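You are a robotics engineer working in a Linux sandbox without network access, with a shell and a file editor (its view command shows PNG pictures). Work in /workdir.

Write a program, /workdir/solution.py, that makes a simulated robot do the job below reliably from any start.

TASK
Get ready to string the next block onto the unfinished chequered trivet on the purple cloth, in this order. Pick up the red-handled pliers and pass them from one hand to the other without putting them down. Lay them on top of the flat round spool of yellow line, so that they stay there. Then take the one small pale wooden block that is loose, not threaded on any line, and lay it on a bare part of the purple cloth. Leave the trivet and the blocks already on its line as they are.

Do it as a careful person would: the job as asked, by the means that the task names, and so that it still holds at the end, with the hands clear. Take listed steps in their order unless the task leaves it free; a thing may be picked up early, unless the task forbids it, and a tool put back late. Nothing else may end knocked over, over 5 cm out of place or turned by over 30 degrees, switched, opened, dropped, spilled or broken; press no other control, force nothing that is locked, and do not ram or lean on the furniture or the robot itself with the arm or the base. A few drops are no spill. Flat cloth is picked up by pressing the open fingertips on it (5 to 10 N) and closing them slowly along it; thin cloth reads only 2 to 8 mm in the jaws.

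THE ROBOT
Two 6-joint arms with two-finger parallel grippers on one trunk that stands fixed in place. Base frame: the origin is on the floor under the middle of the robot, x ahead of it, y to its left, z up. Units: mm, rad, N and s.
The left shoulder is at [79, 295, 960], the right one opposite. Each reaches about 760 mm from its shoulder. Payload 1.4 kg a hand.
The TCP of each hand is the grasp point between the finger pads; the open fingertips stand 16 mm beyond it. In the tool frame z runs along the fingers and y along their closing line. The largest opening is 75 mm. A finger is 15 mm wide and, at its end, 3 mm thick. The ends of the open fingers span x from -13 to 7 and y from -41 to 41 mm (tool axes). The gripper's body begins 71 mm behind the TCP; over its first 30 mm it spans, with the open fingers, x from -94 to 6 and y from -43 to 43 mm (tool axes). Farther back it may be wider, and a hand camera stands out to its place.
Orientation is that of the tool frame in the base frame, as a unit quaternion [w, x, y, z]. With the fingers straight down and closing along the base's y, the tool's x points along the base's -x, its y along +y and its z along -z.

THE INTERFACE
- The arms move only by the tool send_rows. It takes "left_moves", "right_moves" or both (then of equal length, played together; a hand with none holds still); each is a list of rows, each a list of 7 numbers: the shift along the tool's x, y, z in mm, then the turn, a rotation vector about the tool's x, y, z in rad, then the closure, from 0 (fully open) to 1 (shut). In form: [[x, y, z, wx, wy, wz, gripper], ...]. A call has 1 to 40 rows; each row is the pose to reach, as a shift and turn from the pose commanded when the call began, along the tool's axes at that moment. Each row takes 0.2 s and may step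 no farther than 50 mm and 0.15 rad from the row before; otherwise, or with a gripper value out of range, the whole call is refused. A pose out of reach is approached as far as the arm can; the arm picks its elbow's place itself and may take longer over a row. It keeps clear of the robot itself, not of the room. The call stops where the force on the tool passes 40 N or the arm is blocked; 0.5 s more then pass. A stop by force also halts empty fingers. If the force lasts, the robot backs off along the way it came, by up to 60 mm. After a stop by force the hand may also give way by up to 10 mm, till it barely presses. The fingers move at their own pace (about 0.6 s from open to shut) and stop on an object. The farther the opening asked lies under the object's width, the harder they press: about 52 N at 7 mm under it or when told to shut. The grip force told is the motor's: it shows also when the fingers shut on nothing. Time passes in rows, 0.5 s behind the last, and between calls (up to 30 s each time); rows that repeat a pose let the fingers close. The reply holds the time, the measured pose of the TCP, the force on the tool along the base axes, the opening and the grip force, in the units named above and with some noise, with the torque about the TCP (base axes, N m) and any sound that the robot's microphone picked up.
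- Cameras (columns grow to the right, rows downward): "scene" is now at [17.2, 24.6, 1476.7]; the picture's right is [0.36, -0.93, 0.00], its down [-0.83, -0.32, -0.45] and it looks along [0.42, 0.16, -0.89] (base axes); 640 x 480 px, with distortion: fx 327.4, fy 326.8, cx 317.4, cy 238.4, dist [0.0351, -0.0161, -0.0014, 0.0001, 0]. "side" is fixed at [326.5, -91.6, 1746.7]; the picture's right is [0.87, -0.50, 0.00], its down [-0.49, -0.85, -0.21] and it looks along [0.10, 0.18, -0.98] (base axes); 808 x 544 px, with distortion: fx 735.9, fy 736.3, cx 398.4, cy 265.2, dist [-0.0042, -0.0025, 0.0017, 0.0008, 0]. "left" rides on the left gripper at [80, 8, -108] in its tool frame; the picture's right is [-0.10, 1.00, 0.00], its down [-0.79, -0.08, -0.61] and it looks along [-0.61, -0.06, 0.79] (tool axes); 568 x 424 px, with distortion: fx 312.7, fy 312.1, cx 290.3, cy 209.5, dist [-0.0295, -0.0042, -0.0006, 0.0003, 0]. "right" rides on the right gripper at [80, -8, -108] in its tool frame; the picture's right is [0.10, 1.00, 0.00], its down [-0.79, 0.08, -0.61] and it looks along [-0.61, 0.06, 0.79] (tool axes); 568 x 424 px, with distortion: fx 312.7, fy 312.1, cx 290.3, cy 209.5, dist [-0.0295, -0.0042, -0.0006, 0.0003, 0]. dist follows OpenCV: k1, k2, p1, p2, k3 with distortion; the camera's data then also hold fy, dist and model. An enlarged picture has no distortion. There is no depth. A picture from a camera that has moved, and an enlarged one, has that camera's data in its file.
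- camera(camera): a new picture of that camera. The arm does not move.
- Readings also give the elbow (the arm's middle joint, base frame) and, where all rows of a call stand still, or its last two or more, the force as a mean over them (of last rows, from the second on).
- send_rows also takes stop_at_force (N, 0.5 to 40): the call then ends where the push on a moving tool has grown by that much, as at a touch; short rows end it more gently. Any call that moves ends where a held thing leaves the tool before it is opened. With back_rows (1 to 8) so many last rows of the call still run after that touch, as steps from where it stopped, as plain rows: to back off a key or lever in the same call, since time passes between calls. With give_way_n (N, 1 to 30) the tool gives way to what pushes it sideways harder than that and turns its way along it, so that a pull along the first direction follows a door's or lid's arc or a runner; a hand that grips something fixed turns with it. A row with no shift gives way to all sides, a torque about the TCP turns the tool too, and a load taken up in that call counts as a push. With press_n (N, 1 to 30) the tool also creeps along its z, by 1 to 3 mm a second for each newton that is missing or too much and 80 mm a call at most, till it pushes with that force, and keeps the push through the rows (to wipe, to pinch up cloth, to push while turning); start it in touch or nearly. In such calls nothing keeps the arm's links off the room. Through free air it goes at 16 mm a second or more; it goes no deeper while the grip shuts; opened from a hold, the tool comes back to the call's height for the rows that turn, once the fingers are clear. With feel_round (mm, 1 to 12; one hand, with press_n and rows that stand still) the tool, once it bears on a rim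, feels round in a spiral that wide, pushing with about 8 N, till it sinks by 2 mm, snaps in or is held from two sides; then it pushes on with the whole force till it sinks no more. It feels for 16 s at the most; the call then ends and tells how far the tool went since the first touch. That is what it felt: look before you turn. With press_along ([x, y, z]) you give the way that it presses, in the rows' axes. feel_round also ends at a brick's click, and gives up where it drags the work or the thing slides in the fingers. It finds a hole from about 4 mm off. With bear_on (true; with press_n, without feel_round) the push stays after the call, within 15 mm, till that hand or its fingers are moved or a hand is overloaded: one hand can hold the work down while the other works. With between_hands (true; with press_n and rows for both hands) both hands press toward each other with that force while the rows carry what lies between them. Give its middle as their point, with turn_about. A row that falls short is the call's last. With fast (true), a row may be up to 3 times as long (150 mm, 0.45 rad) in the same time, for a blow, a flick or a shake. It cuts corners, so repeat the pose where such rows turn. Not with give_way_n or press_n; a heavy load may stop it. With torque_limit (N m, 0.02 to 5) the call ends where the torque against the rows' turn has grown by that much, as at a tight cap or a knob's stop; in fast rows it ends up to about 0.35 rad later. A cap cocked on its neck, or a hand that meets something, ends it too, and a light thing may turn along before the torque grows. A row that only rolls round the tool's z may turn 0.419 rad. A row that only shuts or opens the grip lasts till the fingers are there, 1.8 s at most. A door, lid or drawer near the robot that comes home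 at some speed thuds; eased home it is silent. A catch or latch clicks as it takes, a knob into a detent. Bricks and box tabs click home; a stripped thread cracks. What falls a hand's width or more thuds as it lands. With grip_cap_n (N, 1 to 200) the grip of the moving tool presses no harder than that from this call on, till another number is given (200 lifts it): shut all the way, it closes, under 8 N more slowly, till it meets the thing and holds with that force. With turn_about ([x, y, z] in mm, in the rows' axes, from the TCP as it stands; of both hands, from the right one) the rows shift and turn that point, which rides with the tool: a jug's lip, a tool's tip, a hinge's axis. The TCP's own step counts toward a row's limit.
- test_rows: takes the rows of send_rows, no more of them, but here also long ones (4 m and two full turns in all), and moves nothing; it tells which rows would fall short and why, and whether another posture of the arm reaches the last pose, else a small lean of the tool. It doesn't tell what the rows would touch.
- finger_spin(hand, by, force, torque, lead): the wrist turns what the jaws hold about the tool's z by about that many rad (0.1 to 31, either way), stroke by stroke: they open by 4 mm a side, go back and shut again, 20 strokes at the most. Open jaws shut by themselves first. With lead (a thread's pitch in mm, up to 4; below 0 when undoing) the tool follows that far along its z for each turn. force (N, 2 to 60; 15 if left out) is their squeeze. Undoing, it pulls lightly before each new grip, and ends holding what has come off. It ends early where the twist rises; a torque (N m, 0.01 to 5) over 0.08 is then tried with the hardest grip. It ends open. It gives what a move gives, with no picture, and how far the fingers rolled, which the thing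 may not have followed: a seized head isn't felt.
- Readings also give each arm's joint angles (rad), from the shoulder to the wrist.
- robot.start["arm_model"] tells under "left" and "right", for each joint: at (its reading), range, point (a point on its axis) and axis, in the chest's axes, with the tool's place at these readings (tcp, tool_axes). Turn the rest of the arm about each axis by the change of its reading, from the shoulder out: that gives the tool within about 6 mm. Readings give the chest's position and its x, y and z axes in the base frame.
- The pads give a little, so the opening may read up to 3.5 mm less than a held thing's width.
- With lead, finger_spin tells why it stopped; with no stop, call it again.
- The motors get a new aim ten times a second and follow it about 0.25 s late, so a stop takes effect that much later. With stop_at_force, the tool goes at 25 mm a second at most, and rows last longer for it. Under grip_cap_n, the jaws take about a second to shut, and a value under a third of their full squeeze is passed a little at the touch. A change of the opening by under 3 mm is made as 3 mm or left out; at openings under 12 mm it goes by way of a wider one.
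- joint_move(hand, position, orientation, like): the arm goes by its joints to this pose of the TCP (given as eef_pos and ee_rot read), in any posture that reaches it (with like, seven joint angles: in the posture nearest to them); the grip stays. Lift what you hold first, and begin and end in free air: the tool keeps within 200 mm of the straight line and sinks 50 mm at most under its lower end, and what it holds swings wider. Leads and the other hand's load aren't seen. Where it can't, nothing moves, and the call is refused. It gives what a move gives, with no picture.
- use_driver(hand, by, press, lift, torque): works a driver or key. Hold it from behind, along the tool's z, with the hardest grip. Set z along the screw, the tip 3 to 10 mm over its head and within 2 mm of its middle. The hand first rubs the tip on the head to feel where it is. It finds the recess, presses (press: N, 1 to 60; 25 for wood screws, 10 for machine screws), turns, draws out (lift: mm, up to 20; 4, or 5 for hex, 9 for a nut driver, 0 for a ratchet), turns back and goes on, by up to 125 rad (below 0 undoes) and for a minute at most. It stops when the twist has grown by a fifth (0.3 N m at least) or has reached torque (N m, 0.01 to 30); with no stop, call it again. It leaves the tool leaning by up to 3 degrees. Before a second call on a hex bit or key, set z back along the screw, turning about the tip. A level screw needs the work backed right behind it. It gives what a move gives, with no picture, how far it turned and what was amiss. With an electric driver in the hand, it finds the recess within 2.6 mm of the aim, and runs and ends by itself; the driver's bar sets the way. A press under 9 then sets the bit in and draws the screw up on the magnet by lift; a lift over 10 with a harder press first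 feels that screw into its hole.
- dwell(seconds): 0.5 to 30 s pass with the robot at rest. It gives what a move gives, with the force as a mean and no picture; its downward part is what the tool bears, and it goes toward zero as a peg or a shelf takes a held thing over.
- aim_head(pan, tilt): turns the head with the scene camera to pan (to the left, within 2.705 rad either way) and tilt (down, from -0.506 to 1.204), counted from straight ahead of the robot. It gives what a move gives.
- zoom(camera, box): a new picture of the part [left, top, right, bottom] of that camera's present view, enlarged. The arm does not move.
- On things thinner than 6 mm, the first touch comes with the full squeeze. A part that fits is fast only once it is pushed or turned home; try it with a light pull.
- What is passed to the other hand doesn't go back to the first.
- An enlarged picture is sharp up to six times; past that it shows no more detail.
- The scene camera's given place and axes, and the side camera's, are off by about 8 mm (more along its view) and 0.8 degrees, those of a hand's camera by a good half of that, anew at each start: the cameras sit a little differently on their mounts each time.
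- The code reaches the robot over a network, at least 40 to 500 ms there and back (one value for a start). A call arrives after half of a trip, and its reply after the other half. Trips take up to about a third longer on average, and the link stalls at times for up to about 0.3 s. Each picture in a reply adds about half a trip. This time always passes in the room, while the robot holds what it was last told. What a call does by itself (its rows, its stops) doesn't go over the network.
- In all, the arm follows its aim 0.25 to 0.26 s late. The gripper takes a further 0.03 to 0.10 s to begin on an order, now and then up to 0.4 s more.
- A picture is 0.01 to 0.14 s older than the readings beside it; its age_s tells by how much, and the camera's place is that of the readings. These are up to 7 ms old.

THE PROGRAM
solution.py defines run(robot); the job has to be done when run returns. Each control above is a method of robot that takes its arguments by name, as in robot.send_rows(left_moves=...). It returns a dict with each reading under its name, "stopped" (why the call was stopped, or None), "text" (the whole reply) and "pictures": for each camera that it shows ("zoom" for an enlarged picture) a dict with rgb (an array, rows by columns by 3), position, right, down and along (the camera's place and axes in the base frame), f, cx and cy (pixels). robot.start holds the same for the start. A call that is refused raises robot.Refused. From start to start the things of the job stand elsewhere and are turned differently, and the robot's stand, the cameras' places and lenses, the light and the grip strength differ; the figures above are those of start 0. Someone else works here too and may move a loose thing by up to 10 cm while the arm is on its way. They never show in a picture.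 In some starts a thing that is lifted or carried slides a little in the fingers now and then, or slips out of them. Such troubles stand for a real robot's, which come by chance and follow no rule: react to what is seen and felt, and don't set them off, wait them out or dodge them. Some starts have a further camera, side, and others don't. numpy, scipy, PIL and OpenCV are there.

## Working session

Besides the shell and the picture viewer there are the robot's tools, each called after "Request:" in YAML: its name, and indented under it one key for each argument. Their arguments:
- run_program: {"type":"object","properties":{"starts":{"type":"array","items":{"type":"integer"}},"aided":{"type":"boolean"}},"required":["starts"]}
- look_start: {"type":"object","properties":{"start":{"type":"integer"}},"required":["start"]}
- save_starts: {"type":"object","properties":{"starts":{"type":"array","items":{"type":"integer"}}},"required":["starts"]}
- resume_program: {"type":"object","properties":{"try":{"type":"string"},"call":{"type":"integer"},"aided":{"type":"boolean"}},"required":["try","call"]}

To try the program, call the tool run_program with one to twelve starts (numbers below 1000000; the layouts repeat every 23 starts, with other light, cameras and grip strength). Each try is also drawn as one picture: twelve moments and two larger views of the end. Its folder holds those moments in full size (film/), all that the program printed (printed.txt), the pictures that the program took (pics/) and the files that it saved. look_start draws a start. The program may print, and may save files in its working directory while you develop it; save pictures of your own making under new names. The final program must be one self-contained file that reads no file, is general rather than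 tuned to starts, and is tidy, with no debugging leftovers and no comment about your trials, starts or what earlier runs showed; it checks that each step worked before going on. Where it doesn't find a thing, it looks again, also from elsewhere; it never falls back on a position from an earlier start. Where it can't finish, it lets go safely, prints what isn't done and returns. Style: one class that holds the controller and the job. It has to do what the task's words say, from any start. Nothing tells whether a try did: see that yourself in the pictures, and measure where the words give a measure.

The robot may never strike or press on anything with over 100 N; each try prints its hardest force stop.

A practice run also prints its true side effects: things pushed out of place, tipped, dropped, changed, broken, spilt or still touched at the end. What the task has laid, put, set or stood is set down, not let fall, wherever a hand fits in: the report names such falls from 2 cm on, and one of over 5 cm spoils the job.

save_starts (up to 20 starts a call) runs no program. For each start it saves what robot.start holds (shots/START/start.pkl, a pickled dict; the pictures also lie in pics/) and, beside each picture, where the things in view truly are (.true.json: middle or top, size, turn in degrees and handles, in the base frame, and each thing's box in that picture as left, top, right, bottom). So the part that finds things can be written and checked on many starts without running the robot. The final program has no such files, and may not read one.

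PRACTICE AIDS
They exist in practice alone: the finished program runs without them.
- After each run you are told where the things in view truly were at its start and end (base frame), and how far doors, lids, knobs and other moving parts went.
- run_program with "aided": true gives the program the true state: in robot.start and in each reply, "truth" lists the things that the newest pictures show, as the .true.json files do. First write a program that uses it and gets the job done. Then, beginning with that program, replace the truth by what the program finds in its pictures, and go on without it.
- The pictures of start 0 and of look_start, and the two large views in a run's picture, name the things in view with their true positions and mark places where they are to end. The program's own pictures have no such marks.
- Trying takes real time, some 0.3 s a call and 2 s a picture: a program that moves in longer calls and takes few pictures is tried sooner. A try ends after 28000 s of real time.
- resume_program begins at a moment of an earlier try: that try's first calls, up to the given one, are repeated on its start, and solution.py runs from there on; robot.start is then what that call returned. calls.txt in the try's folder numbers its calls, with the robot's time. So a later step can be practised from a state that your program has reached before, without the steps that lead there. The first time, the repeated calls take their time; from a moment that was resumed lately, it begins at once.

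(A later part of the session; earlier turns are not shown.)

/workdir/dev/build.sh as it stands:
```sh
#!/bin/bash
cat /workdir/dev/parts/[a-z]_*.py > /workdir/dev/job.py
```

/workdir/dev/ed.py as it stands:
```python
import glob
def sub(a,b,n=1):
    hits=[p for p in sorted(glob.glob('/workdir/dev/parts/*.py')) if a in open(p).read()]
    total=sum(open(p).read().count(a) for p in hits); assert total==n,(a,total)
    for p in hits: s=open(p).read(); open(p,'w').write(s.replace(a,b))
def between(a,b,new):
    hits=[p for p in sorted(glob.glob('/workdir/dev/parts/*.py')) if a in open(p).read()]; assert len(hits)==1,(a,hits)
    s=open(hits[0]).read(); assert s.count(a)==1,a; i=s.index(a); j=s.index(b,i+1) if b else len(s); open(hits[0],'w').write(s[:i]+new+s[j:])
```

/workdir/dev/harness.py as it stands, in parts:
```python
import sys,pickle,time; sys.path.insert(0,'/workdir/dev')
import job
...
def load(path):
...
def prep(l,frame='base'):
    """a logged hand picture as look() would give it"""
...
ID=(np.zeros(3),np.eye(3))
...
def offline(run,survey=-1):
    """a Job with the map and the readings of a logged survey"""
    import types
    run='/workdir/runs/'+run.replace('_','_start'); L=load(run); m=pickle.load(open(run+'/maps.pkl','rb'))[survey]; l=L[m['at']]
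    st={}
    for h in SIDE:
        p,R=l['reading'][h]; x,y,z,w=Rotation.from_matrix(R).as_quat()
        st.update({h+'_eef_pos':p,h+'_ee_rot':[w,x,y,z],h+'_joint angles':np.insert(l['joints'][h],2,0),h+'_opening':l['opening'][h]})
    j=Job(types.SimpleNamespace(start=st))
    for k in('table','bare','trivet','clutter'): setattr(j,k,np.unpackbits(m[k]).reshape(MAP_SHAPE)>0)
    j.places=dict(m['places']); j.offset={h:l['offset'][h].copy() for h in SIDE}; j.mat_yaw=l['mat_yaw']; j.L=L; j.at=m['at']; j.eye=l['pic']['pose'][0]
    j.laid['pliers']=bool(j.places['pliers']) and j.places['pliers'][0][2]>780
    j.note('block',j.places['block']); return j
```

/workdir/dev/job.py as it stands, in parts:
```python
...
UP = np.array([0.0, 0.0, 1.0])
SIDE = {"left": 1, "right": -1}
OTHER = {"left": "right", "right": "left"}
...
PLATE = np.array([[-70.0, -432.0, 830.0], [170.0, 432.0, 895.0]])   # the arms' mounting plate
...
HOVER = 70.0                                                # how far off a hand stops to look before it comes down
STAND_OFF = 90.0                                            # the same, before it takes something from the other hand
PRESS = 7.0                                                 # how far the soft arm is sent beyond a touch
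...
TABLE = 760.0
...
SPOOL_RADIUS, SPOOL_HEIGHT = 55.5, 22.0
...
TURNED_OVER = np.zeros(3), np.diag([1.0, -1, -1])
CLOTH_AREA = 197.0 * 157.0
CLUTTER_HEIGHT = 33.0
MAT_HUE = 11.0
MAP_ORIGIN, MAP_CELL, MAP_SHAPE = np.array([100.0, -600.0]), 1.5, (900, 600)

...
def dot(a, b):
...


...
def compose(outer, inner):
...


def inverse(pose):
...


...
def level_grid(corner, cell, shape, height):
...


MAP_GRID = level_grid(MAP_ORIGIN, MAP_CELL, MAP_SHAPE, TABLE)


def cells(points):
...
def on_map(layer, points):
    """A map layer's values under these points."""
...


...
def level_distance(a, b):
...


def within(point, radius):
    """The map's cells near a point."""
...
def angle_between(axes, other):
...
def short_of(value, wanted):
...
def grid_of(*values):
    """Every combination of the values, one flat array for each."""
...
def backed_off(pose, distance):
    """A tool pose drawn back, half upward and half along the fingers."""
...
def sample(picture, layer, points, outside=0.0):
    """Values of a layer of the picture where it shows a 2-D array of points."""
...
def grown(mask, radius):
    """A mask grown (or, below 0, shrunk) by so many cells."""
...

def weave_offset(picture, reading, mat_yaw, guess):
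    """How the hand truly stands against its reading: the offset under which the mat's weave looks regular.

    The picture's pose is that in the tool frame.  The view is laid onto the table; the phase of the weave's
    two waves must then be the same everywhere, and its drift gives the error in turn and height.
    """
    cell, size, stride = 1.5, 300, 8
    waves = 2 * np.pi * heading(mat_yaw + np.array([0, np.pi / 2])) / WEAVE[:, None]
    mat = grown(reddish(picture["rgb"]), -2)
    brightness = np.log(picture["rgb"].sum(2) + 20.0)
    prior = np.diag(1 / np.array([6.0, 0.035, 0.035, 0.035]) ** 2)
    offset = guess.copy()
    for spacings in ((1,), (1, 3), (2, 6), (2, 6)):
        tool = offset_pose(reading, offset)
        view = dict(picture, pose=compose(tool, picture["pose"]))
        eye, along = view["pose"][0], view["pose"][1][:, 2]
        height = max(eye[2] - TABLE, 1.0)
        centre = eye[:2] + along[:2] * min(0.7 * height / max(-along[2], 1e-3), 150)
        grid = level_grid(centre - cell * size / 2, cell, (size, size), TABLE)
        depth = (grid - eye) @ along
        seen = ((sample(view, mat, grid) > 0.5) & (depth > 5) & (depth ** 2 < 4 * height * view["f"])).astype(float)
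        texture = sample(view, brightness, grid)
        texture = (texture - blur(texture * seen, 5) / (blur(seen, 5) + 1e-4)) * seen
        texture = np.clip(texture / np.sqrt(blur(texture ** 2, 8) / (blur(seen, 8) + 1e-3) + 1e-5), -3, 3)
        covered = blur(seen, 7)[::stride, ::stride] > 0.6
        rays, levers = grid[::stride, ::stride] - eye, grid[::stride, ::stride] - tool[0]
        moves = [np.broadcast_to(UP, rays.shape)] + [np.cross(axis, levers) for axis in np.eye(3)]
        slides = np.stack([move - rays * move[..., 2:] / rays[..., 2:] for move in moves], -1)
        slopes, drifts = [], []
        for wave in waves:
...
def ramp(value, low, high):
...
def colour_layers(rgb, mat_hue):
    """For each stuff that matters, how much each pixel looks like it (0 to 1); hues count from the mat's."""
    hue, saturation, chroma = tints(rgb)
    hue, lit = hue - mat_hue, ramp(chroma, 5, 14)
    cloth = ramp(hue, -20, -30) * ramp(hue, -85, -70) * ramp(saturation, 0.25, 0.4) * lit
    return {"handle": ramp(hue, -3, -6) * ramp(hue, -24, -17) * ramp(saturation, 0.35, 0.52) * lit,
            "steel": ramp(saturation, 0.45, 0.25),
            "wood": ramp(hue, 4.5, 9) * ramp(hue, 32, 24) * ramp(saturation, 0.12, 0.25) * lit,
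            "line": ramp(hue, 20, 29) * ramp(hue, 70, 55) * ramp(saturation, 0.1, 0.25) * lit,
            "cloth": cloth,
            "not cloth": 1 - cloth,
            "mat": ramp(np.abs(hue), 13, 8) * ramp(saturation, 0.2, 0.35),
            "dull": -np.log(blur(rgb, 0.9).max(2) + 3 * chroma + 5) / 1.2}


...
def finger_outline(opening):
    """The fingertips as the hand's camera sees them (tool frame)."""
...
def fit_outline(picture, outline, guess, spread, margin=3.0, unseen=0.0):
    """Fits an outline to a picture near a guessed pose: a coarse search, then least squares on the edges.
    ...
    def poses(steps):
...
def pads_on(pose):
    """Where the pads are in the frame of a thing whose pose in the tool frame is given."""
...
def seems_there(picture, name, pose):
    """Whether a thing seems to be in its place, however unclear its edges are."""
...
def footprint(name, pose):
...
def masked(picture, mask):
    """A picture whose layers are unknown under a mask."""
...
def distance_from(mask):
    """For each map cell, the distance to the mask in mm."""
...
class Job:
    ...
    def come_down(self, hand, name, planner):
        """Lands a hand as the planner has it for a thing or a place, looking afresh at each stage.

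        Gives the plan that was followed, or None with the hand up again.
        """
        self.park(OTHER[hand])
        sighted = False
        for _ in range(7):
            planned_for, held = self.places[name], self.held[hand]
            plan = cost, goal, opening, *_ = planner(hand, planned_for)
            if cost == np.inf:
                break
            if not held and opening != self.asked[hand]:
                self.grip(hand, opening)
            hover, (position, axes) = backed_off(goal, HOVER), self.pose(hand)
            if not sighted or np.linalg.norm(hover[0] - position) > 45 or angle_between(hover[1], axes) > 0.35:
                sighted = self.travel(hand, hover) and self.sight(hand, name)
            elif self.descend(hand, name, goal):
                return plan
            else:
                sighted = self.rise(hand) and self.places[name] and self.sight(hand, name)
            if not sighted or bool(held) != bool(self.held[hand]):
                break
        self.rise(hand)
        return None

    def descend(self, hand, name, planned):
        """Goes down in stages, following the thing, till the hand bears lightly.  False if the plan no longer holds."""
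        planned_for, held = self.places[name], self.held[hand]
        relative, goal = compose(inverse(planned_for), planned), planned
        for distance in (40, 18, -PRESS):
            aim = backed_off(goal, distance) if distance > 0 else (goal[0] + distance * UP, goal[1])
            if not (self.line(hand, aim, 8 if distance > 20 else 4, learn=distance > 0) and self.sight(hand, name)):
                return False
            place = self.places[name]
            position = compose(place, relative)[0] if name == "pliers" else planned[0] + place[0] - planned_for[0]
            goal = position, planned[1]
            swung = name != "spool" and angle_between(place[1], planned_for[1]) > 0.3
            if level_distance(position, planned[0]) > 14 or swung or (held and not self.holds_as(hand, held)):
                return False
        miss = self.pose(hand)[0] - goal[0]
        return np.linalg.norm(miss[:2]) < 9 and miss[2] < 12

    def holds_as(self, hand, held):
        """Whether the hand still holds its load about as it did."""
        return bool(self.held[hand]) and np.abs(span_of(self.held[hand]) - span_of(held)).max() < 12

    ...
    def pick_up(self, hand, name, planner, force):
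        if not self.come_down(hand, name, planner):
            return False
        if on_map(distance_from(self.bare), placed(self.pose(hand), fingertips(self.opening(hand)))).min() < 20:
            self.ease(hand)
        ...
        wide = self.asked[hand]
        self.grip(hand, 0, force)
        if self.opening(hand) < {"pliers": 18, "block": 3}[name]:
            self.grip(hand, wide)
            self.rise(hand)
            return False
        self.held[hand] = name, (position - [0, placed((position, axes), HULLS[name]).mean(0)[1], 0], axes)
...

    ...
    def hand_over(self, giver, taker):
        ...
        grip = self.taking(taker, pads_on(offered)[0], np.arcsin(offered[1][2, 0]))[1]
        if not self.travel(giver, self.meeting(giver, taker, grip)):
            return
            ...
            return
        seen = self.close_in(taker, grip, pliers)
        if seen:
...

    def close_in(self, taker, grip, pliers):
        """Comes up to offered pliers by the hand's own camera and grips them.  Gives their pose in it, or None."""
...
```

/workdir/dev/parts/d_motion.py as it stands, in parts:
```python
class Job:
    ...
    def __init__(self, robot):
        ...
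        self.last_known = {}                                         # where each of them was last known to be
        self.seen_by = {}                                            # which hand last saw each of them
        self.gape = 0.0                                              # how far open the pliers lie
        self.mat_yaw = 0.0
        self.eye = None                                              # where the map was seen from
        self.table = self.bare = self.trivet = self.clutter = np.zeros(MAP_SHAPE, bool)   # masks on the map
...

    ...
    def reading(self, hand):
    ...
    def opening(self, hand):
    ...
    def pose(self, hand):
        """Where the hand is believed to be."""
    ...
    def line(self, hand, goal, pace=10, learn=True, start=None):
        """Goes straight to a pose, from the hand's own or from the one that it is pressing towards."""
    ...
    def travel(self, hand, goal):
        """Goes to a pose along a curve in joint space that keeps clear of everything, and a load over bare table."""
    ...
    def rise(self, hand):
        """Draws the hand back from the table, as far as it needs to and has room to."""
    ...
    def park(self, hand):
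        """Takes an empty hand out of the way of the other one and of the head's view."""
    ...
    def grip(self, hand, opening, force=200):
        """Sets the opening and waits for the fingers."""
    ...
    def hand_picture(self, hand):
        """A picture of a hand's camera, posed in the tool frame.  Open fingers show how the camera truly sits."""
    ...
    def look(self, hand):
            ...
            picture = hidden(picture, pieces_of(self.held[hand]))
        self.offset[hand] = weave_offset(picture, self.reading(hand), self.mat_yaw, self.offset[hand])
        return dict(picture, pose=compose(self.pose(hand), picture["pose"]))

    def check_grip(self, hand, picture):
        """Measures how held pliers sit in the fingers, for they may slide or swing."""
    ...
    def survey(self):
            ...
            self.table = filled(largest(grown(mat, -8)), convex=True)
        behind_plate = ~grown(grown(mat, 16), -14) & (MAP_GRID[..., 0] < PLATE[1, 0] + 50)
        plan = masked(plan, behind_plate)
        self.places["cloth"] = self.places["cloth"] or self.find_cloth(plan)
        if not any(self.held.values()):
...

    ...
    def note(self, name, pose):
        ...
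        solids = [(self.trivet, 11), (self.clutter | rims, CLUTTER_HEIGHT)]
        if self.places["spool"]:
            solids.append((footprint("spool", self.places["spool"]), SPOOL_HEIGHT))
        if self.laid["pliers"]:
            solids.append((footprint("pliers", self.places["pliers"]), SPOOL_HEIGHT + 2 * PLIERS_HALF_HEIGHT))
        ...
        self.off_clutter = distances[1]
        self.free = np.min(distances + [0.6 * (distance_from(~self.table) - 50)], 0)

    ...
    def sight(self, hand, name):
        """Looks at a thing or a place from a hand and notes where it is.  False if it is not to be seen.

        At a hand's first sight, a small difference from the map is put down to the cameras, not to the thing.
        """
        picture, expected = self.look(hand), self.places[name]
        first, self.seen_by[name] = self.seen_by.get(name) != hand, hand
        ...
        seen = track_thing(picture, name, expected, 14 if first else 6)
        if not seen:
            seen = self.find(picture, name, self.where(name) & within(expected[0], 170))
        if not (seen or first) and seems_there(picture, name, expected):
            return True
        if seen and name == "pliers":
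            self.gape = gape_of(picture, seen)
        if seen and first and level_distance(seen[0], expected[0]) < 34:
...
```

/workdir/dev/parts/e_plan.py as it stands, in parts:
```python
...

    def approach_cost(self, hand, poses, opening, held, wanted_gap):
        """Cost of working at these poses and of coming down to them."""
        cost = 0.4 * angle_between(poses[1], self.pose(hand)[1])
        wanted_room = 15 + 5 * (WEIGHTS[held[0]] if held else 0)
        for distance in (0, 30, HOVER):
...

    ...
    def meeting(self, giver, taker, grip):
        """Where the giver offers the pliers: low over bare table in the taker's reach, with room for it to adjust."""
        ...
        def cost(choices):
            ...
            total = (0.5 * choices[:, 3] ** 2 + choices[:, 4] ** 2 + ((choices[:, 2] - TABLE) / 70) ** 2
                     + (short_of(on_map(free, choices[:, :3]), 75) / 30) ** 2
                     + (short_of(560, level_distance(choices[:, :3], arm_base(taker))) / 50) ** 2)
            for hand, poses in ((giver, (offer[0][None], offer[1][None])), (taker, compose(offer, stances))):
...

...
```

```bash
cd /workdir; python - <<'E'
import sys; sys.path.insert(0,'/workdir/dev')
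from ed import *
sub('"line": ramp(hue, 20, 29)','"line": ramp(hue, 15, 23)')
sub('"wood": ramp(hue, 4.5, 9)','"wood": ramp(hue, 4.5, 8.5)')
sub('def weave_offset(picture, reading, mat_yaw, guess):','def weave_offset(picture, reading, mat_yaw, flat, guess):')
sub('''The view is laid onto the table; the phase of the weave's
    two waves must then be the same everywhere, and its drift gives the error in turn and height.''',
'''The view is laid onto the flat part of the table; the phase of
    the weave's two waves must then be the same everywhere, and its drift gives the error in turn and height.''')
sub('''        seen = ((sample(view, mat, grid) > 0.5) & (depth > 5) & (depth ** 2 < 4 * height * view["f"])).astype(float)
''','''        sharp = (depth > 5) & (depth ** 2 < 4 * height * view["f"])
        seen = ((sample(view, mat, grid) > 0.5) & sharp & on_map(flat, grid)).astype(float)
''')
sub('''        self.offset[hand] = weave_offset(picture, self.reading(hand), self.mat_yaw, self.offset[hand])
''','''        flat = (distance_from(~self.table) > DRAPE) | (MAP_GRID[..., 1] > 200)
        self.offset[hand] = weave_offset(picture, self.reading(hand), self.mat_yaw, flat, self.offset[hand])
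''')
sub('''CLUTTER_HEIGHT = 33.0
''','''CLUTTER_HEIGHT = 33.0
DRAPE = 50.0                                                # how much of the mat's rim may hang over the table's edge
''')
sub('0.6 * (distance_from(~self.table) - 50)','0.6 * (distance_from(~self.table) - DRAPE)')
E
dev/build.sh; cat > dev/t23.py <<'E'
import sys,glob; sys.path.insert(0,'/workdir/dev')
from harness import *
for run in sys.argv[1:]:
    j=offline(run,0); L=j.L; D=distance_from(~j.table)
    flats=[D>-1,D>50,(D>50)|(MAP_GRID[...,1]>200)]
    offs=[{h:np.zeros(6) for h in SIDE} for f in flats]
    for i,l in enumerate(L):
        h=l['cam']
        if h in SIDE and ('put_down' in l['tag'] or 'pick_up' in l['tag']):
            p=prep(l,'tool')
            for f,o in zip(flats,offs):
                o[h][:2]=l['offset'][h][:2]; o[h]=weave_offset(p,l['reading'][h],j.mat_yaw,f,o[h])
            if l['reading'][h][0][2]<850 and (run=='021_106' or l['reading'][h][0][2]<795): print(run,i,h[0],l['tag'][-18:],l['reading'][h][0].round(),*['| %3.0f %s'%(o[h][2],np.degrees(o[h][3:]).round(1)) for o in offs])
E
python dev/t23.py 021_106 021_112 019_1
```

```text
021_106 7 l ass_pliers/pick_up [172. 506. 846.] |  -3 [ 0.2 -0.   0.9] |   2 [-0.1 -0.6  1.3] |  -3 [ 0.2 -0.   0.9]
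021_106 8 l ass_pliers/pick_up [171. 508. 818.] |  -6 [ 0.4 -0.2  2. ] |   4 [-0.7 -1.3  3.1] |  -6 [ 0.4 -0.2  2. ]
021_106 9 l ass_pliers/pick_up [172. 508. 796.] | -10 [ 0.3 -0.1  3.2] |   5 [-0.8 -2.1  4.5] | -10 [ 0.3 -0.1  3.2]
021_106 10 l ass_pliers/pick_up [171. 508. 775.] | -15 [-0.1 -0.   4.6] |  11 [-1.4 -5.1  4.9] | -15 [-0.1 -0.   4.6]
021_106 11 l ass_pliers/pick_up [175. 515. 802.] | -19 [-0.3  0.1  5.9] |  20 [-2.1 -8.7  3.5] | -19 [-0.3  0.1  5.9]
021_106 68 r let_go/put_down [382.   5. 824.] | -14 [ 1.7  8.5 -1.5] |  -4 [ 2.4  4.2 -1.5] |  -4 [ 2.4  4.2 -1.5]
021_106 69 r let_go/put_down [381.   1. 796.] | -15 [ 1.4  8.8 -1.4] |  -5 [ 2.4  4.5 -1.8] |  -5 [ 2.4  4.5 -1.8]
021_106 70 r let_go/put_down [381.   1. 783.] | -15 [ 1.2  8.9 -1.6] |  -4 [ 2.5  4.5 -1.9] |  -4 [ 2.5  4.5 -1.9]
021_112 10 l ass_pliers/pick_up [285. 388. 786.] |  39 [-3.1 -5.2 -0.5] |  38 [-3.6 -5.3 -3. ] |  39 [-3.1 -5.  -0.7]
021_112 36 l lay_block/pick_up [645. 131. 778.] |  10 [-2.4 -3.8 -3.2] |  10 [-2.4 -3.8 -3.3] |  10 [-2.4 -3.8 -3.2]
021_112 40 l lay_block/pick_up [656. 147. 774.] |  10 [-1.  -3.4  0.4] |  10 [-1.  -3.3  0.4] |  10 [-1.  -3.3  0.4]
021_112 45 l lay_block/put_down [560. 140. 779.] |  18 [ 0.9 -4.7  8.3] |  18 [ 0.9 -4.7  8.3] |  18 [ 0.9 -4.7  8.3]
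019_1 9 l ass_pliers/pick_up [258. 457. 794.] |  -6 [-0.   1.  -0.6] |  -4 [ 0.3  0.8 -0.2] |  -6 [-0.   1.  -0.6]
019_1 10 l ass_pliers/pick_up [256. 456. 779.] |  -6 [ 0.1  1.2 -0.9] |  -4 [ 0.3  0.8 -0.2] |  -6 [ 0.1  1.2 -0.9]
019_1 30 l lay_block/pick_up [605.  89. 792.] | -18 [-3.   7.4 -4.1] | -18 [ 0.4  5.8 -0.5] | -18 [-3.   7.4 -4.1]
019_1 31 l lay_block/pick_up [607.  88. 777.] | -24 [-3.3  9.2 -5.6] | -22 [-1.2  7.1 -0.4] | -24 [-3.3  9.2 -5.6]
019_1 36 l lay_block/put_down [506. 124. 779.] | -43 [-4.1 15.9 -7.5] | -25 [-1.6 12.9  4. ] | -43 [-4.1 15.9 -7.5]
```

```bash
cd /workdir; sed -i "s/j.mat_yaw=l\['mat_yaw'\]/j.mat_yaw=L[-1]['mat_yaw']/" dev/harness.py; sed -i "s/if l\['reading'\]\[h\]\[0\]\[2\]<850 and (run=='021_106' or/if (run=='021_106' or/" dev/t23.py; python dev/t23.py 021_106 021_112 021_108 021_114
```

```text
021_106 7 l ass_pliers/pick_up [172. 506. 846.] |  -0 [-2.8  0.9  0.1] |  -2 [-2.9  0.3 -0.1] |  -0 [-2.8  0.9  0.1]
021_106 8 l ass_pliers/pick_up [171. 508. 818.] |  -1 [-2.8  0.9  0.3] |  -4 [-2.9  0.1 -0.3] |  -1 [-2.8  0.9  0.3]
021_106 9 l ass_pliers/pick_up [172. 508. 796.] |  -0 [-3.   0.6  0.3] |  -3 [-3.  -0.  -0.1] |  -0 [-3.   0.6  0.3]
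021_106 10 l ass_pliers/pick_up [171. 508. 775.] |   1 [-3.1  0.7  0.3] |  -2 [-3.1  0.1 -0.3] |   1 [-3.1  0.7  0.3]
021_106 11 l ass_pliers/pick_up [175. 515. 802.] |  -2 [-2.9  0.8  0. ] |  -3 [-3.   0.5 -0.2] |  -2 [-2.9  0.8  0. ]
021_106 18 r ay_pliers/put_down [398. -83. 870.] |  -5 [ 1.  -0.   1.7] |  -4 [ 1.  -0.   1.7] |  -4 [ 1.  -0.   1.7]
021_106 24 r ay_pliers/put_down [391. -82. 874.] |  -6 [1.4 0.  2.1] |  -4 [0.8 0.1 1.8] |  -4 [0.8 0.1 1.8]
021_106 30 r ay_pliers/put_down [391. -83. 874.] |  -9 [ 1.7 -0.4  2. ] |  -5 [ 0.6 -0.2  1.5] |  -5 [ 0.6 -0.2  1.5]
021_106 36 r ay_pliers/put_down [392. -82. 877.] | -13 [ 2.6 -0.7  2.2] |  -6 [ 0.8 -0.2  1.6] |  -6 [ 0.8 -0.2  1.6]
021_106 42 r ay_pliers/put_down [393. -82. 881.] | -13 [ 2.3 -0.8  2.1] |  -7 [ 0.9 -0.4  1.5] |  -7 [ 0.9 -0.4  1.5]
021_106 48 r ay_pliers/put_down [392. -82. 882.] | -15 [ 3.1 -0.9  2.3] |  -6 [ 0.9 -0.2  1.5] |  -6 [ 0.9 -0.2  1.5]
021_106 54 r ay_pliers/put_down [393. -84. 884.] | -15 [ 3.1 -0.9  2.2] |  -6 [ 1.  -0.2  1.5] |  -6 [ 1.  -0.2  1.5]
021_106 60 r ay_pliers/put_down [393. -82. 886.] | -13 [ 2.5 -0.8  2. ] |  -6 [ 1.  -0.2  1.4] |  -6 [ 1.  -0.2  1.4]
021_106 66 r ay_pliers/put_down [394. -81. 882.] | -16 [ 3.3 -0.9  2.2] |  -7 [ 1.1 -0.3  1.5] |  -7 [ 1.1 -0.3  1.5]
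021_106 67 r let_go/put_down [376.   8. 865.] |  -4 [ 0.1 -0.1  0.6] |  -3 [-0.2  0.1  0.6] |  -3 [-0.2  0.1  0.6]
021_106 68 r let_go/put_down [382.   5. 824.] |  -1 [-0.9 -0.1  0.4] |  -0 [-0.7  0.1  0.6] |  -0 [-0.7  0.1  0.6]
021_106 69 r let_go/put_down [381.   1. 796.] |  -2 [-1.  -0.1  0.3] |  -2 [-0.8 -0.   0.4] |  -2 [-0.8 -0.   0.4]
021_106 70 r let_go/put_down [381.   1. 783.] |  -2 [-0.6  0.   0.7] |  -2 [-0.4  0.2  0.9] |  -2 [-0.4  0.2  0.9]
021_112 10 l ass_pliers/pick_up [285. 388. 786.] | -15 [ 0.3 -2.1  0.9] | -16 [ 0.1 -2.5  0.9] | -15 [ 0.3 -2.1  0.9]
021_112 36 l lay_block/pick_up [645. 131. 778.] |  -6 [ 0.1 -1.3  1.5] |  -6 [ 0.1 -1.3  1.5] |  -6 [ 0.1 -1.3  1.5]
021_112 40 l lay_block/pick_up [656. 147. 774.] |  -4 [ 0.1 -1.4  1.5] |  -4 [ 0.1 -1.4  1.5] |  -4 [ 0.1 -1.4  1.5]
021_112 45 l lay_block/put_down [560. 140. 779.] |  -6 [-0.2 -1.9  1.3] |  -6 [-0.2 -1.9  1.3] |  -6 [-0.2 -1.9  1.3]
021_108 13 l ass_pliers/pick_up [283. 422. 780.] |  -4 [ 0.2 -3.3 -3. ] |  -4 [ 0.4 -3.1 -3.1] |  -4 [ 0.2 -3.3 -3. ]
021_108 33 l lay_block/pick_up [609.  27. 792.] |   3 [ 1.7 -3.2 -1.4] |   3 [ 1.7 -3.2 -1.4] |   3 [ 1.7 -3.2 -1.4]
021_108 34 l lay_block/pick_up [612.  23. 773.] |   3 [ 1.3 -3.4 -1.4] |   3 [ 1.3 -3.4 -1.4] |   3 [ 1.3 -3.4 -1.4]
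021_108 38 l lay_block/put_down [491. 138. 794.] |   1 [ 1.2 -4.2 -1.7] |   1 [ 1.2 -4.2 -1.7] |   1 [ 1.2 -4.2 -1.7]
021_108 39 l lay_block/put_down [497. 131. 774.] |   2 [ 1.  -4.1 -1.5] |   2 [ 1.  -4.1 -1.5] |   2 [ 1.  -4.1 -1.5]
021_114 9 l ass_pliers/pick_up [257. 426. 794.] |   1 [0.2 0.1 3.5] |   1 [ 0.  -0.2  3.2] |   1 [0.2 0.1 3.5]
021_114 10 l ass_pliers/pick_up [255. 426. 776.] |   2 [0.2 0.2 3.5] |   2 [0.1 0.1 3.3] |   2 [0.2 0.2 3.5]
021_114 18 l ass_pliers/pick_up [265. 424. 794.] |   1 [0.2 0.1 3.6] |   1 [ 0.1 -0.2  3.3] |   1 [0.2 0.1 3.6]
021_114 19 l ass_pliers/pick_up [264. 423. 776.] |   2 [0.2 0.3 3.7] |   2 [0.1 0.1 3.5] |   2 [0.2 0.3 3.7]
021_114 40 l lay_block/pick_up [529.  60. 780.] |  -4 [0.6 1.  4.1] |  -4 [0.6 1.  4.1] |  -4 [0.6 1.  4.1]
021_114 45 l lay_block/put_down [535. 160. 782.] |  -7 [0.6 1.2 3.3] |  -7 [0.6 1.2 3.3] |  -7 [0.6 1.2 3.3]
```

```bash
cd /workdir; python - <<'E'
import sys; sys.path.insert(0,'/workdir/dev')
from ed import *
sub('''        flat = (distance_from(~self.table) > DRAPE) | (MAP_GRID[..., 1] > 200)
''','''        flat = distance_from(~(self.table | BY_PLATE)) > DRAPE
''')
sub('''MAP_GRID = level_grid(MAP_ORIGIN, MAP_CELL, MAP_SHAPE, TABLE)
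''','''MAP_GRID = level_grid(MAP_ORIGIN, MAP_CELL, MAP_SHAPE, TABLE)
BY_PLATE = MAP_GRID[..., 0] < PLATE[1, 0] + 50              # where the plate may hide the table from the head
''')
sub('''        behind_plate = ~grown(grown(mat, 16), -14) & (MAP_GRID[..., 0] < PLATE[1, 0] + 50)
        plan = masked(plan, behind_plate)
''','''        plan = masked(plan, BY_PLATE & ~grown(grown(mat, 16), -14))
''')
sub('''        if self.places["spool"]:
            solids.append((footprint("spool", self.places["spool"]), SPOOL_HEIGHT))
''','''        if "spool" in self.last_known:
            solids.append((within(self.last_known["spool"], SPOOL_RADIUS), SPOOL_HEIGHT))
''')
sub('''        self.seen_by = {}                                            # which hand last saw each of them
''','''        self.seen_by = {}                                            # which hand last saw each of them
        self.missed = {}                                             # where a hand last looked for each in vain
        self.setbacks = []                                           # tool poses at which something went wrong
''')
sub('''        At a hand's first sight, a small difference from the map is put down to the cameras, not to the thing.
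''','''        At a hand's first sight, a small difference from the map is put down to the cameras, not to the thing.
        A rough likeness will do for a thing that this hand has seen already, or that the head has found there twice.
''')
sub('''        if not (seen or first) and seems_there(picture, name, expected):
            return True
''','''        if not seen:
            twice = name in self.missed and level_distance(self.missed[name], expected[0]) < 10
            self.missed[name] = expected[0]
            if (twice or not first) and seems_there(picture, name, expected):
                return True
''')
sub('''    def approach_cost(self, hand, poses, opening, held, wanted_gap):
        """Cost of working at these poses and of coming down to them."""
        cost = 0.4 * angle_between(poses[1], self.pose(hand)[1])
''','''    def setback_cost(self, poses):
        """Extra cost of tool poses like those at which something went wrong."""
        return sum(2 * np.exp(-dot(poses[0] - position, poses[0] - position) / 30 ** 2
                              - angle_between(poses[1], axes) ** 2 / 0.3 ** 2) for position, axes in self.setbacks)

    def approach_cost(self, hand, poses, opening, held, wanted_gap):
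        """Cost of working at these poses and of coming down to them."""
        cost = 0.4 * angle_between(poses[1], self.pose(hand)[1]) + self.setback_cost(poses)
''')
sub('''                     + (short_of(on_map(free, choices[:, :3]), 75) / 30) ** 2
''','''                     + (short_of(on_map(free, choices[:, :3]), 75) / 30) ** 2 + 2 * self.setback_cost(offer)
''')
between('''        self.park(OTHER[hand])
        sighted = False''','''    def holds_as(''','''        self.park(OTHER[hand])
        loaded = bool(self.held[hand])
        for attempt in range(5):
            place, held = self.places[name], self.held[hand]
            plan = cost, goal, opening, *_ = planner(hand, place)
            if cost == np.inf:
                break
            if not loaded and opening != self.asked[hand]:
                self.grip(hand, opening)
            hover, (position, axes) = backed_off(goal, HOVER), self.pose(hand)
            there = attempt and np.linalg.norm(hover[0] - position) < 45 and angle_between(hover[1], axes) < 0.35
            going = there or self.travel(hand, hover) and self.sight(hand, name)
            if going and attempt:       # the first plan only serves to get a close look
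                if self.descend(hand, name, goal, place, held):
                    return plan
                going = self.rise(hand) and self.places[name] and self.sight(hand, name)
            if attempt or not going:
                self.setbacks.append(goal)
            if not going or loaded != bool(self.held[hand]):
                break
        self.rise(hand)
        return None

    def descend(self, hand, name, planned, place, held):
        """Goes down in stages, following the thing, till the hand bears lightly.

        The goal was planned for this place and load.  False if it no longer fits them, or was missed.
        """
        def followed():
            now = self.places[name]
            position = planned[0] + now[0] - place[0]
            if name == "pliers":
                position = compose(now, compose(inverse(place), planned))[0]
            swung = name != "spool" and angle_between(now[1], place[1]) > 0.3
            slid = held and not self.holds_as(hand, held)
            return None if swung or slid or level_distance(position, planned[0]) > 14 else (position, planned[1])

        goal = followed()
        for distance, pace in ((40, 8), (18, 4), (0, 4)):
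            moved = goal and (self.line(hand, backed_off(goal, distance), pace) if distance else self.land(hand, goal))
            goal = moved and self.sight(hand, name) and followed()
        return bool(goal) and level_distance(self.pose(hand)[0], goal[0]) < 9 and self.pose(hand)[0][2] < goal[0][2] + 12

    def land(self, hand, goal):
        """Presses down at a pose.  Where nothing holds the soft arm up, the hand is higher than believed."""
        aim = goal[0] - PRESS * UP, goal[1]
        for correction in (0, 5, 5):
            self.offset[hand][2] += correction
            if not self.line(hand, aim, pace=4, learn=False):
                return False
            if self.pose(hand)[0][2] > aim[0][2] + 2.5:
                break
        return True

''')
sub('''        if self.opening(hand) < {"pliers": 18, "block": 3}[name]:
            self.grip(hand, wide)
''','''        if self.opening(hand) < {"pliers": 18, "block": 3}[name]:
            self.setbacks.append(self.pose(hand))
            self.grip(hand, wide)
''')
between('''        if not self.travel(giver, self.meeting(giver, taker, grip)):''','''        seen = self.close_in(taker''','''        offer = self.meeting(giver, taker, grip)
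        self.setbacks.append(offer)         # should it come to another try, that will be made differently
        if not self.travel(giver, offer):
            return
        self.check_grip(giver, self.hand_picture(giver))
        if not self.held[giver]:
            return
        pliers = compose(compose(self.pose(giver), self.held[giver][1]), TURNED_OVER)
        if not self.travel(taker, compose(pliers, backed_off(grip, STAND_OFF))):
            return
''')
E
dev/build.sh; awk 'length>120{print FILENAME": "FNR": "length}' dev/parts/*.py; cat dev/t16.py
```

```text
dev/parts/f_job.py: 53: 121
import sys; sys.path.insert(0,'/workdir/dev')
from harness import *
import glob,types
# replay the first survey of logged runs
for run in sorted(glob.glob('/workdir/runs/'+sys.argv[1]+'*')):
    L=load(run); l=L[2]; j=offline(run.split('/')[-1].replace('start',''),0)
    k=Job(j.robot); pics=iter([x['pic'] for x in L[2:7]]); k.picture=lambda *a:next(pics); k.park=lambda h:0; k.robot.aim_head=lambda **a:k.state
    k.survey(); T=l['T']
    print(run[-11:],{n:brief(v) for n,v in k.places.items()},'area %.2f'%((k.bare|k.trivet).sum()*2.25/CLOTH_AREA),np.degrees(k.gape),T['pliers']['centre'])
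```

```bash
cd /workdir; sed -n 9,24p runs/021_start112/dbg.txt | sed -E "s/  +/ /g; s/\[ /[/g; s/( [0-9.-]+\/[0-9.]+){5,}/ ../g" | cut -c1-170; python - <<'E'
import sys,glob,re; sys.path.insert(0,'/workdir/dev')
from harness import *
for d in sorted(glob.glob('/workdir/runs/021*')+glob.glob('/workdir/runs/019*')):
    L=pickle.load(open(d+'/log.pkl','rb'))
    for i,(l,n) in enumerate(zip(L,L[1:])):
        if l['cam'] in SIDE and l['tag']=='pass_pliers/pick_up' and l['held'][l['cam']]:
            h=l['cam']; after=n['held'][h]
            if after: print(d[-3:],'pads before',pads_on(l['held'][h][1]).round(1),'seen',pads_on(after[1]).round(1),'mount',l['mount'][h][0].round(1),l['mount'][h][1],'off z %.0f'%L[i-1]['offset'][h][2])
            break
E
```

```text
 15.2 > pick_up left pliers pliers_grasp 200
 15.2 = pliers_grasp left (3.8, [291.9 392.1 776.9] z(156,8) x[-0.91 0.4 0.13], 55.0)
 28.8 grip l (55.0) 55.0 0.0
 37.4 move l [297. 390. 845.] err [1.3 -0.1 -1.4] [-0.3 -0.2 -0.1] trim [-0. -1. -0.] op 55.0 
 37.4 sight #7 l pliers [337.5 372. 768. ]@156 .. off [6. 7. -15.] [0.4 -2.2 1.1] true [333.0, 372.0, 768.0]@155
 37.4 = pliers_grasp left (3.2, [291.9 392.2 776.9] z(156,8) x[-0.91 0.4 0.13], 55.0)
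 42.6 move l [292. 391. 815.] err [-2.2 -0.4 -1.7] [-0.1 0.2 0.3] trim [1. -0. 1.] op 55.0 
 42.6 sight #8 l pliers [336.8 374.1 768. ]@156 .. off [6. 7. -15.] [0.3 -2.6 1.1] true [333.0, 372.0, 768.0]@155
 48.5 move l [291. 393. 796.] err [-1. -0.7 1.3] [-0.3 0.3 -0.1] trim [1. -0. 0.] op 55.0 
 48.5 sight #9 l pliers [337.2 375.3 768. ]@156 .. off [6. 7. -16.] [0.3 -2.4 0.9] true [333.0, 372.0, 768.0]@155
 54.4 move l [291. 395. 770.] err [-0.3 -0.1 0.2] [-0.1 -0. -0.1] trim [1. -0. 0.] op 55.0 nolearn
 54.4 sight #10 l pliers [338.9 375. 768. ]@156 .. off [6. 7. -15.] [0.3 -2.1 0.9] true [333.0, 372.0, 768.0]@155
 58.2 grip l (0, 200) 22.8 52.9
 61.7 move l [292. 394. 831.] err [-2.1 -0.2 0.8] [0. 0.8 -0.2] trim [2. 0. -0.] op 22.8 
 61.7 held #11 l [-51.6 -0. -4.6] x [0.99 0. 0.13] z [0.13 -0. -0.99] ..
 61.7 < pick_up True
rt1 pads before [49.4 -0.   3.9] seen [48.9  0.3  6.6] mount [-2.7 -0.4 -3.1] 5 off z 2
t18 pads before [50.6 -0.1 -2.9] seen [50.   0.3 -0.4] mount [1.7 2.6 1.5] 5 off z -4
t19 pads before [-45.    0.2   2.2] seen [-45.7  -0.4   2.3] mount [-0.5  0.9 -2.2] 5 off z 6
rt2 pads before [51.4 -0.1  1.8] seen [49.9 -1.4 10.9] mount [-1.5 -0.5 -3.8] 5 off z 3
t20 pads before [55.1  0.2  0.9] seen [50.6 -2.4 -1.1] mount [-1.9  0.8  0.1] 6 off z 0
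t21 pads before [48.2 -0.5 -1.8] seen [48.4  0.4 -1.9] mount [-2.2 -3.7  2.2] 5 off z -2
t22 pads before [50.3 -0.3 -0.3] seen [49.5  1.   1.2] mount [-2.7  5.5  0.7] 6 off z 1
106 pads before [-45.6  -0.1  -1.1] seen [-46.1   0.   -0.1] mount [ 0.9 -0.7  0.3] 5 off z 0
107 pads before [47.6  0.1 -4.1] seen [48.6 -0.  -4.3] mount [-6.4  4.   4.4] 7 off z -4
108 pads before [-44.8  -0.8  -1.8] seen [-45.8  -0.3  -1.8] mount [-5.7 -0.2  0.9] 6 off z -4
109 pads before [49.1 -0.2 -0.8] seen [49.1  0.5 -0.5] mount [-1.7  2.  -0.2] 5 off z -4
110 pads before [49.   0.4 -0.1] seen [54.1  0.2  0.5] mount [-5.4  2.5  2.9] 7 off z 0
111 pads before [50.8  1.  -2.7] seen [47.  -2.   0.7] mount [-2.1  5.2  4.2] 5 off z 0
112 pads before [52.   0.2 -6.7] seen [52.   0.2 -6.7] mount [-1.   0.1 -0.2] 4 off z -15
113 pads before [48.  -0.2 -3.1] seen [48.1  0.7 -3. ] mount [-3.4  0.6  4.5] 5 off z -3
114 pads before [49.9 -0.1  1. ] seen [49.4  0.7  1.1] mount [-0.9  2.7 -0.4] 9 off z 2
115 pads before [49.1 -0.1  0.3] seen [50.6 -0.3 -1.2] mount [ 1.8 -0.5  1.1] 5 off z 0
116 pads before [49.2  0.  -4.5] seen [49.4 -0.7 -2.9] mount [-4.2 -3.8  5.3] 4 off z -7
```

```bash
cd /workdir; grep "held #11\|held #12" runs/021_start112/dbg.txt | cut -c1-250; python dev/show.py 021_112 0 7 10 11 12 13; python - <<'E'
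import sys; sys.path.insert(0,'/workdir/dev')
from harness import *
L=load('/workdir/runs/021_start112')
for i in (0,7,8,9,10,23+5,33,34,35,36):
    l=L[i]; h=l['cam']
    if h not in SIDE: continue
    p=dict(l['pic']); p['pose']=compose(inverse(l['reading'][h]),p['pose']); p['layers']=colour_layers(p['rgb'],11)
    r=job.fit_outline(p,finger_outline(l['opening'][h]),ID,[4,4,4,0,0,0],1.5); print(i,h,l['opening'][h],-r[0][0],'%.2f'%r[1],l['mount'][h])
E
```

```text
  61.7    held #11 l [-51.6  -0.   -4.6] x [0.99 0.   0.13] z [ 0.13 -0.   -0.99] 0.90/0.15 0.84/0.11 0.91/0.15 0.79/0.20 0.90/0.17 0.53/0.15 0.95/0.13 0.83/0.14 -0.09/0.03 0.87/0.11 0.88/0.12 0.00/0.03
  86.8    held #12 l [-51.6  -0.   -4.6] x [0.99 0.   0.13] z [ 0.13 -0.   -0.99] 0.07/0.13 0.08/0.13 0.07/0.13 0.00/0.20 0.08/0.18 0.08/0.10 0.00/0.19 0.07/0.13 0.04/0.03 0.00/0.19 0.01/0.11 0.04/0.03
0 left 75.0 [-0.65  0.63 -0.14] 0.58 (array([0., 0., 0.]), 0)
7 left 55.0 [-5.12 -3.7  -0.8 ] 0.57 (array([-0.65,  0.63, -0.14]), 1)
8 left 55.0 [-1.38  0.02 -0.29] 0.53 (array([-2.89, -1.54, -0.47]), 2)
9 left 55.0 [0.93 0.72 0.95] 0.47 (array([-1.38,  0.02, -0.29]), 3)
10 left 55.0 [-0.48  0.16 -0.09] 0.58 (array([-1.38,  0.02, -0.29]), 3)
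28 left 0.0 [ 0.25 -2.81 -0.05] 0.62 (array([-1.02,  0.09, -0.21]), 4)
33 left 46.8 [-3.77 -3.28 -1.13] 0.40 (array([-1.02,  0.09, -0.21]), 4)
34 left 46.8 [-3.77 -3.58 -1.13] 0.43 (array([-1.02,  0.09, -0.21]), 4)
35 left 46.8 [-3.77 -3.37 -1.13] 0.40 (array([-1.02,  0.09, -0.21]), 4)
36 left 46.8 [-3.12 -4.17 -0.97] 0.46 (array([-1.02,  0.09, -0.21]), 4)
```

View /workdir/dev/m1.png

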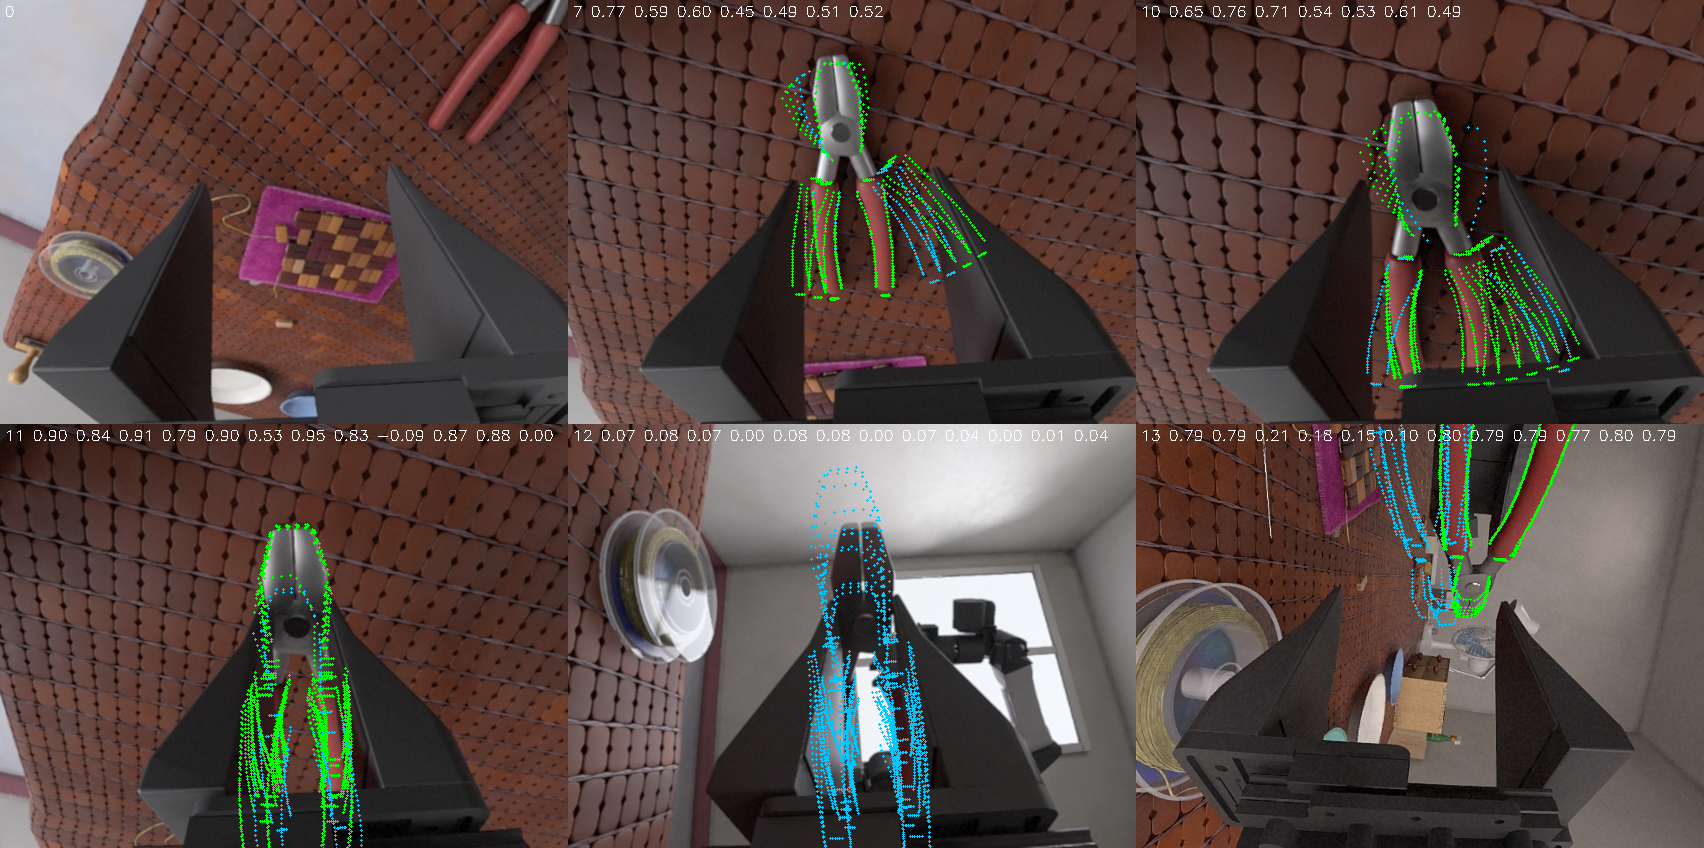

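```bash
cd /workdir; cat > dev/t24.py <<'E'
import sys,glob; sys.path.insert(0,'/workdir/dev')
from harness import *
from multiprocessing import Pool
def one(d):
    L=load(d); res={}
    for i,l in enumerate(L):
        h=l['cam']
        if h not in SIDE or l['held'][h] or l['opening'][h]<=30 or len(res.get(h,[]))>=6: continue
        p=dict(l['pic']); p['pose']=compose(inverse(l['reading'][h]),p['pose']); p['layers']=colour_layers(p['rgb'],11)
        o=finger_outline(l['opening'][h])
        a=job.fit_outline(p,o,ID,[4,4,4,0,0,0],1.5)
        fs=[job.fit_outline(p,o,(np.array(g,float),np.eye(3)),[4,4,4,0,0,0],1.5) for g in np.stack(grid_of([-5,5],[-5,5],[-6,6]),1)]
        b=max(fs,key=lambda f:f[1])
        res.setdefault(h,[]).append([*-a[0][0],a[1],*-b[0][0],b[1]])
    return ['%s %s n%d now %s sd %s m %.2f | wide %s sd %s m %.2f'%(d[-3:],h[0],len(r),np.median(A[:,:3],0).round(1),A[:,:3].std(0).round(1),np.median(A[:,3]),np.median(A[:,4:7],0).round(1),A[:,4:7].std(0).round(1),np.median(A[:,7])) for h,r in res.items() for A in [np.array(r)]]
for r in Pool(2).map(one,sorted(sum([glob.glob('/workdir/runs/%s*'%p) for p in sys.argv[1:]],[]))): print('\n'.join(r))
E
time python dev/t24.py 021
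```

```text
106 l n5 now [ 0.9 -0.7  0.3] sd [0.8 0.5 0.4] m 0.76 | wide [ 0.9 -0.6 -1. ] sd [1.  0.5 3. ] m 0.76
106 r n5 now [ 3.3 -0.8 -2.3] sd [0.1 0.2 0.5] m 0.89 | wide [ 3.8 -0.9 -5.1] sd [0.1 0.2 0.3] m 0.96
107 l n6 now [-6.4  4.2  4.8] sd [0.4 0.6 1.7] m 0.96 | wide [-7.5  4.1  9. ] sd [0.4 0.3 0.8] m 1.06
107 r n6 now [ 3.4  6.  -3.2] sd [0.3 0.2 0.7] m 0.73 | wide [ 3.9  6.1 -7.4] sd [0.2 0.2 0.7] m 0.81
108 l n6 now [-5.1  0.8  0.3] sd [0.9 1.3 0.9] m 0.65 | wide [-6.1  0.4  4.2] sd [0.8 1.1 2.5] m 0.66
108 r n6 now [ 0.2  0.5 -2.8] sd [0.2 0.2 0.5] m 0.96 | wide [ 0.4  0.4 -4.3] sd [0.2 0.2 0.3] m 0.97
109 l n6 now [-1.7  2.  -0.1] sd [0.7 0.1 0.2] m 0.79 | wide [-1.   2.  -1.8] sd [0.7 0.2 0.7] m 0.80
109 r n6 now [ 0.7  3.  -4.2] sd [0.2 0.3 1. ] m 1.15 | wide [ 1.1  2.9 -6.4] sd [0.2 0.3 0.9] m 1.17
110 l n6 now [-5.5  2.5  3. ] sd [0.3 0.3 0.3] m 1.03 | wide [-6.2  2.2  5.6] sd [0.6 0.4 0.8] m 1.02
110 r n6 now [-4.5 -0.5  3.8] sd [0.2 0.1 0.2] m 1.16 | wide [-4.6 -0.5  5.2] sd [0.3 0.1 0.4] m 1.16
111 l n5 now [-2.1  5.2  4.2] sd [1.6 1.  1.8] m 0.74 | wide [-3.5  5.   7.3] sd [0.6 0.5 1.1] m 0.78
111 r n6 now [-6.3  1.7  2.3] sd [0.2 0.3 0.7] m 0.98 | wide [-6.6  1.7  3.7] sd [0.3 0.3 1.1] m 1.01
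112 l n6 now [-1.   0.1 -0.2] sd [2.1 1.8 0.7] m 0.55 | wide [-8.4 -4.  10.4] sd [0.3 0.3 0.6] m 1.06
112 r n6 now [ 0.6  2.8 -3.5] sd [0.3 0.2 0.3] m 1.12 | wide [ 0.8  2.7 -4.8] sd [0.3 0.2 0.6] m 1.13
113 l n6 now [-3.1  0.6  4.5] sd [0.4 0.8 1.7] m 0.79 | wide [-4.2  0.6  7.2] sd [0.5 0.8 0.6] m 0.84
113 r n6 now [ 1.4  7.8 -1.1] sd [0.3 0.4 0.6] m 1.19 | wide [ 1.8  7.7 -3. ] sd [0.3 0.4 0.3] m 1.23
114 l n6 now [-1.   2.7 -0.4] sd [0.2 0.3 0.4] m 1.11 | wide [-1.1  2.7  0. ] sd [0.5 0.2 2.4] m 1.11
114 r n6 now [-2.   2.6  5.6] sd [0.2 0.3 1.7] m 1.12 | wide [-2.5  2.7  7. ] sd [0.2 0.2 0.3] m 1.11
115 l n6 now [ 1.7 -0.4  1.2] sd [0.5 0.1 0.5] m 1.12 | wide [ 0.9 -0.5  4.3] sd [0.6 0.2 1. ] m 1.13
115 r n6 now [-0.8  1.7  0.9] sd [0.2 0.3 0.2] m 1.07 | wide [-1.   1.8  2.6] sd [0.2 0.3 1.4] m 1.06
116 l n6 now [-4.  -3.6  5.2] sd [1.5 0.7 2.7] m 0.94 | wide [-5.  -4.1  8.2] sd [0.4 0.4 0.4] m 0.95
116 r n6 now [-5.8 -1.3  2.8] sd [1.4 0.7 1.4] m 0.74 | wide [-6.1 -1.3  4.8] sd [2.  0.7 4.2] m 0.75
117 l n6 now [ 5.3 -0.8 -0.6] sd [1.7 0.8 1.2] m 0.64 | wide [ 6.5  0.1 -4.6] sd [0.6 0.7 0.7] m 0.67
117 r n1 now [1.6 1.7 1. ] sd [0. 0. 0.] m 1.18 | wide [1.4 1.7 3.1] sd [0. 0. 0.] m 1.16
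real	0m54.059s
user	1m41.572s
sys	0m1.645s
```

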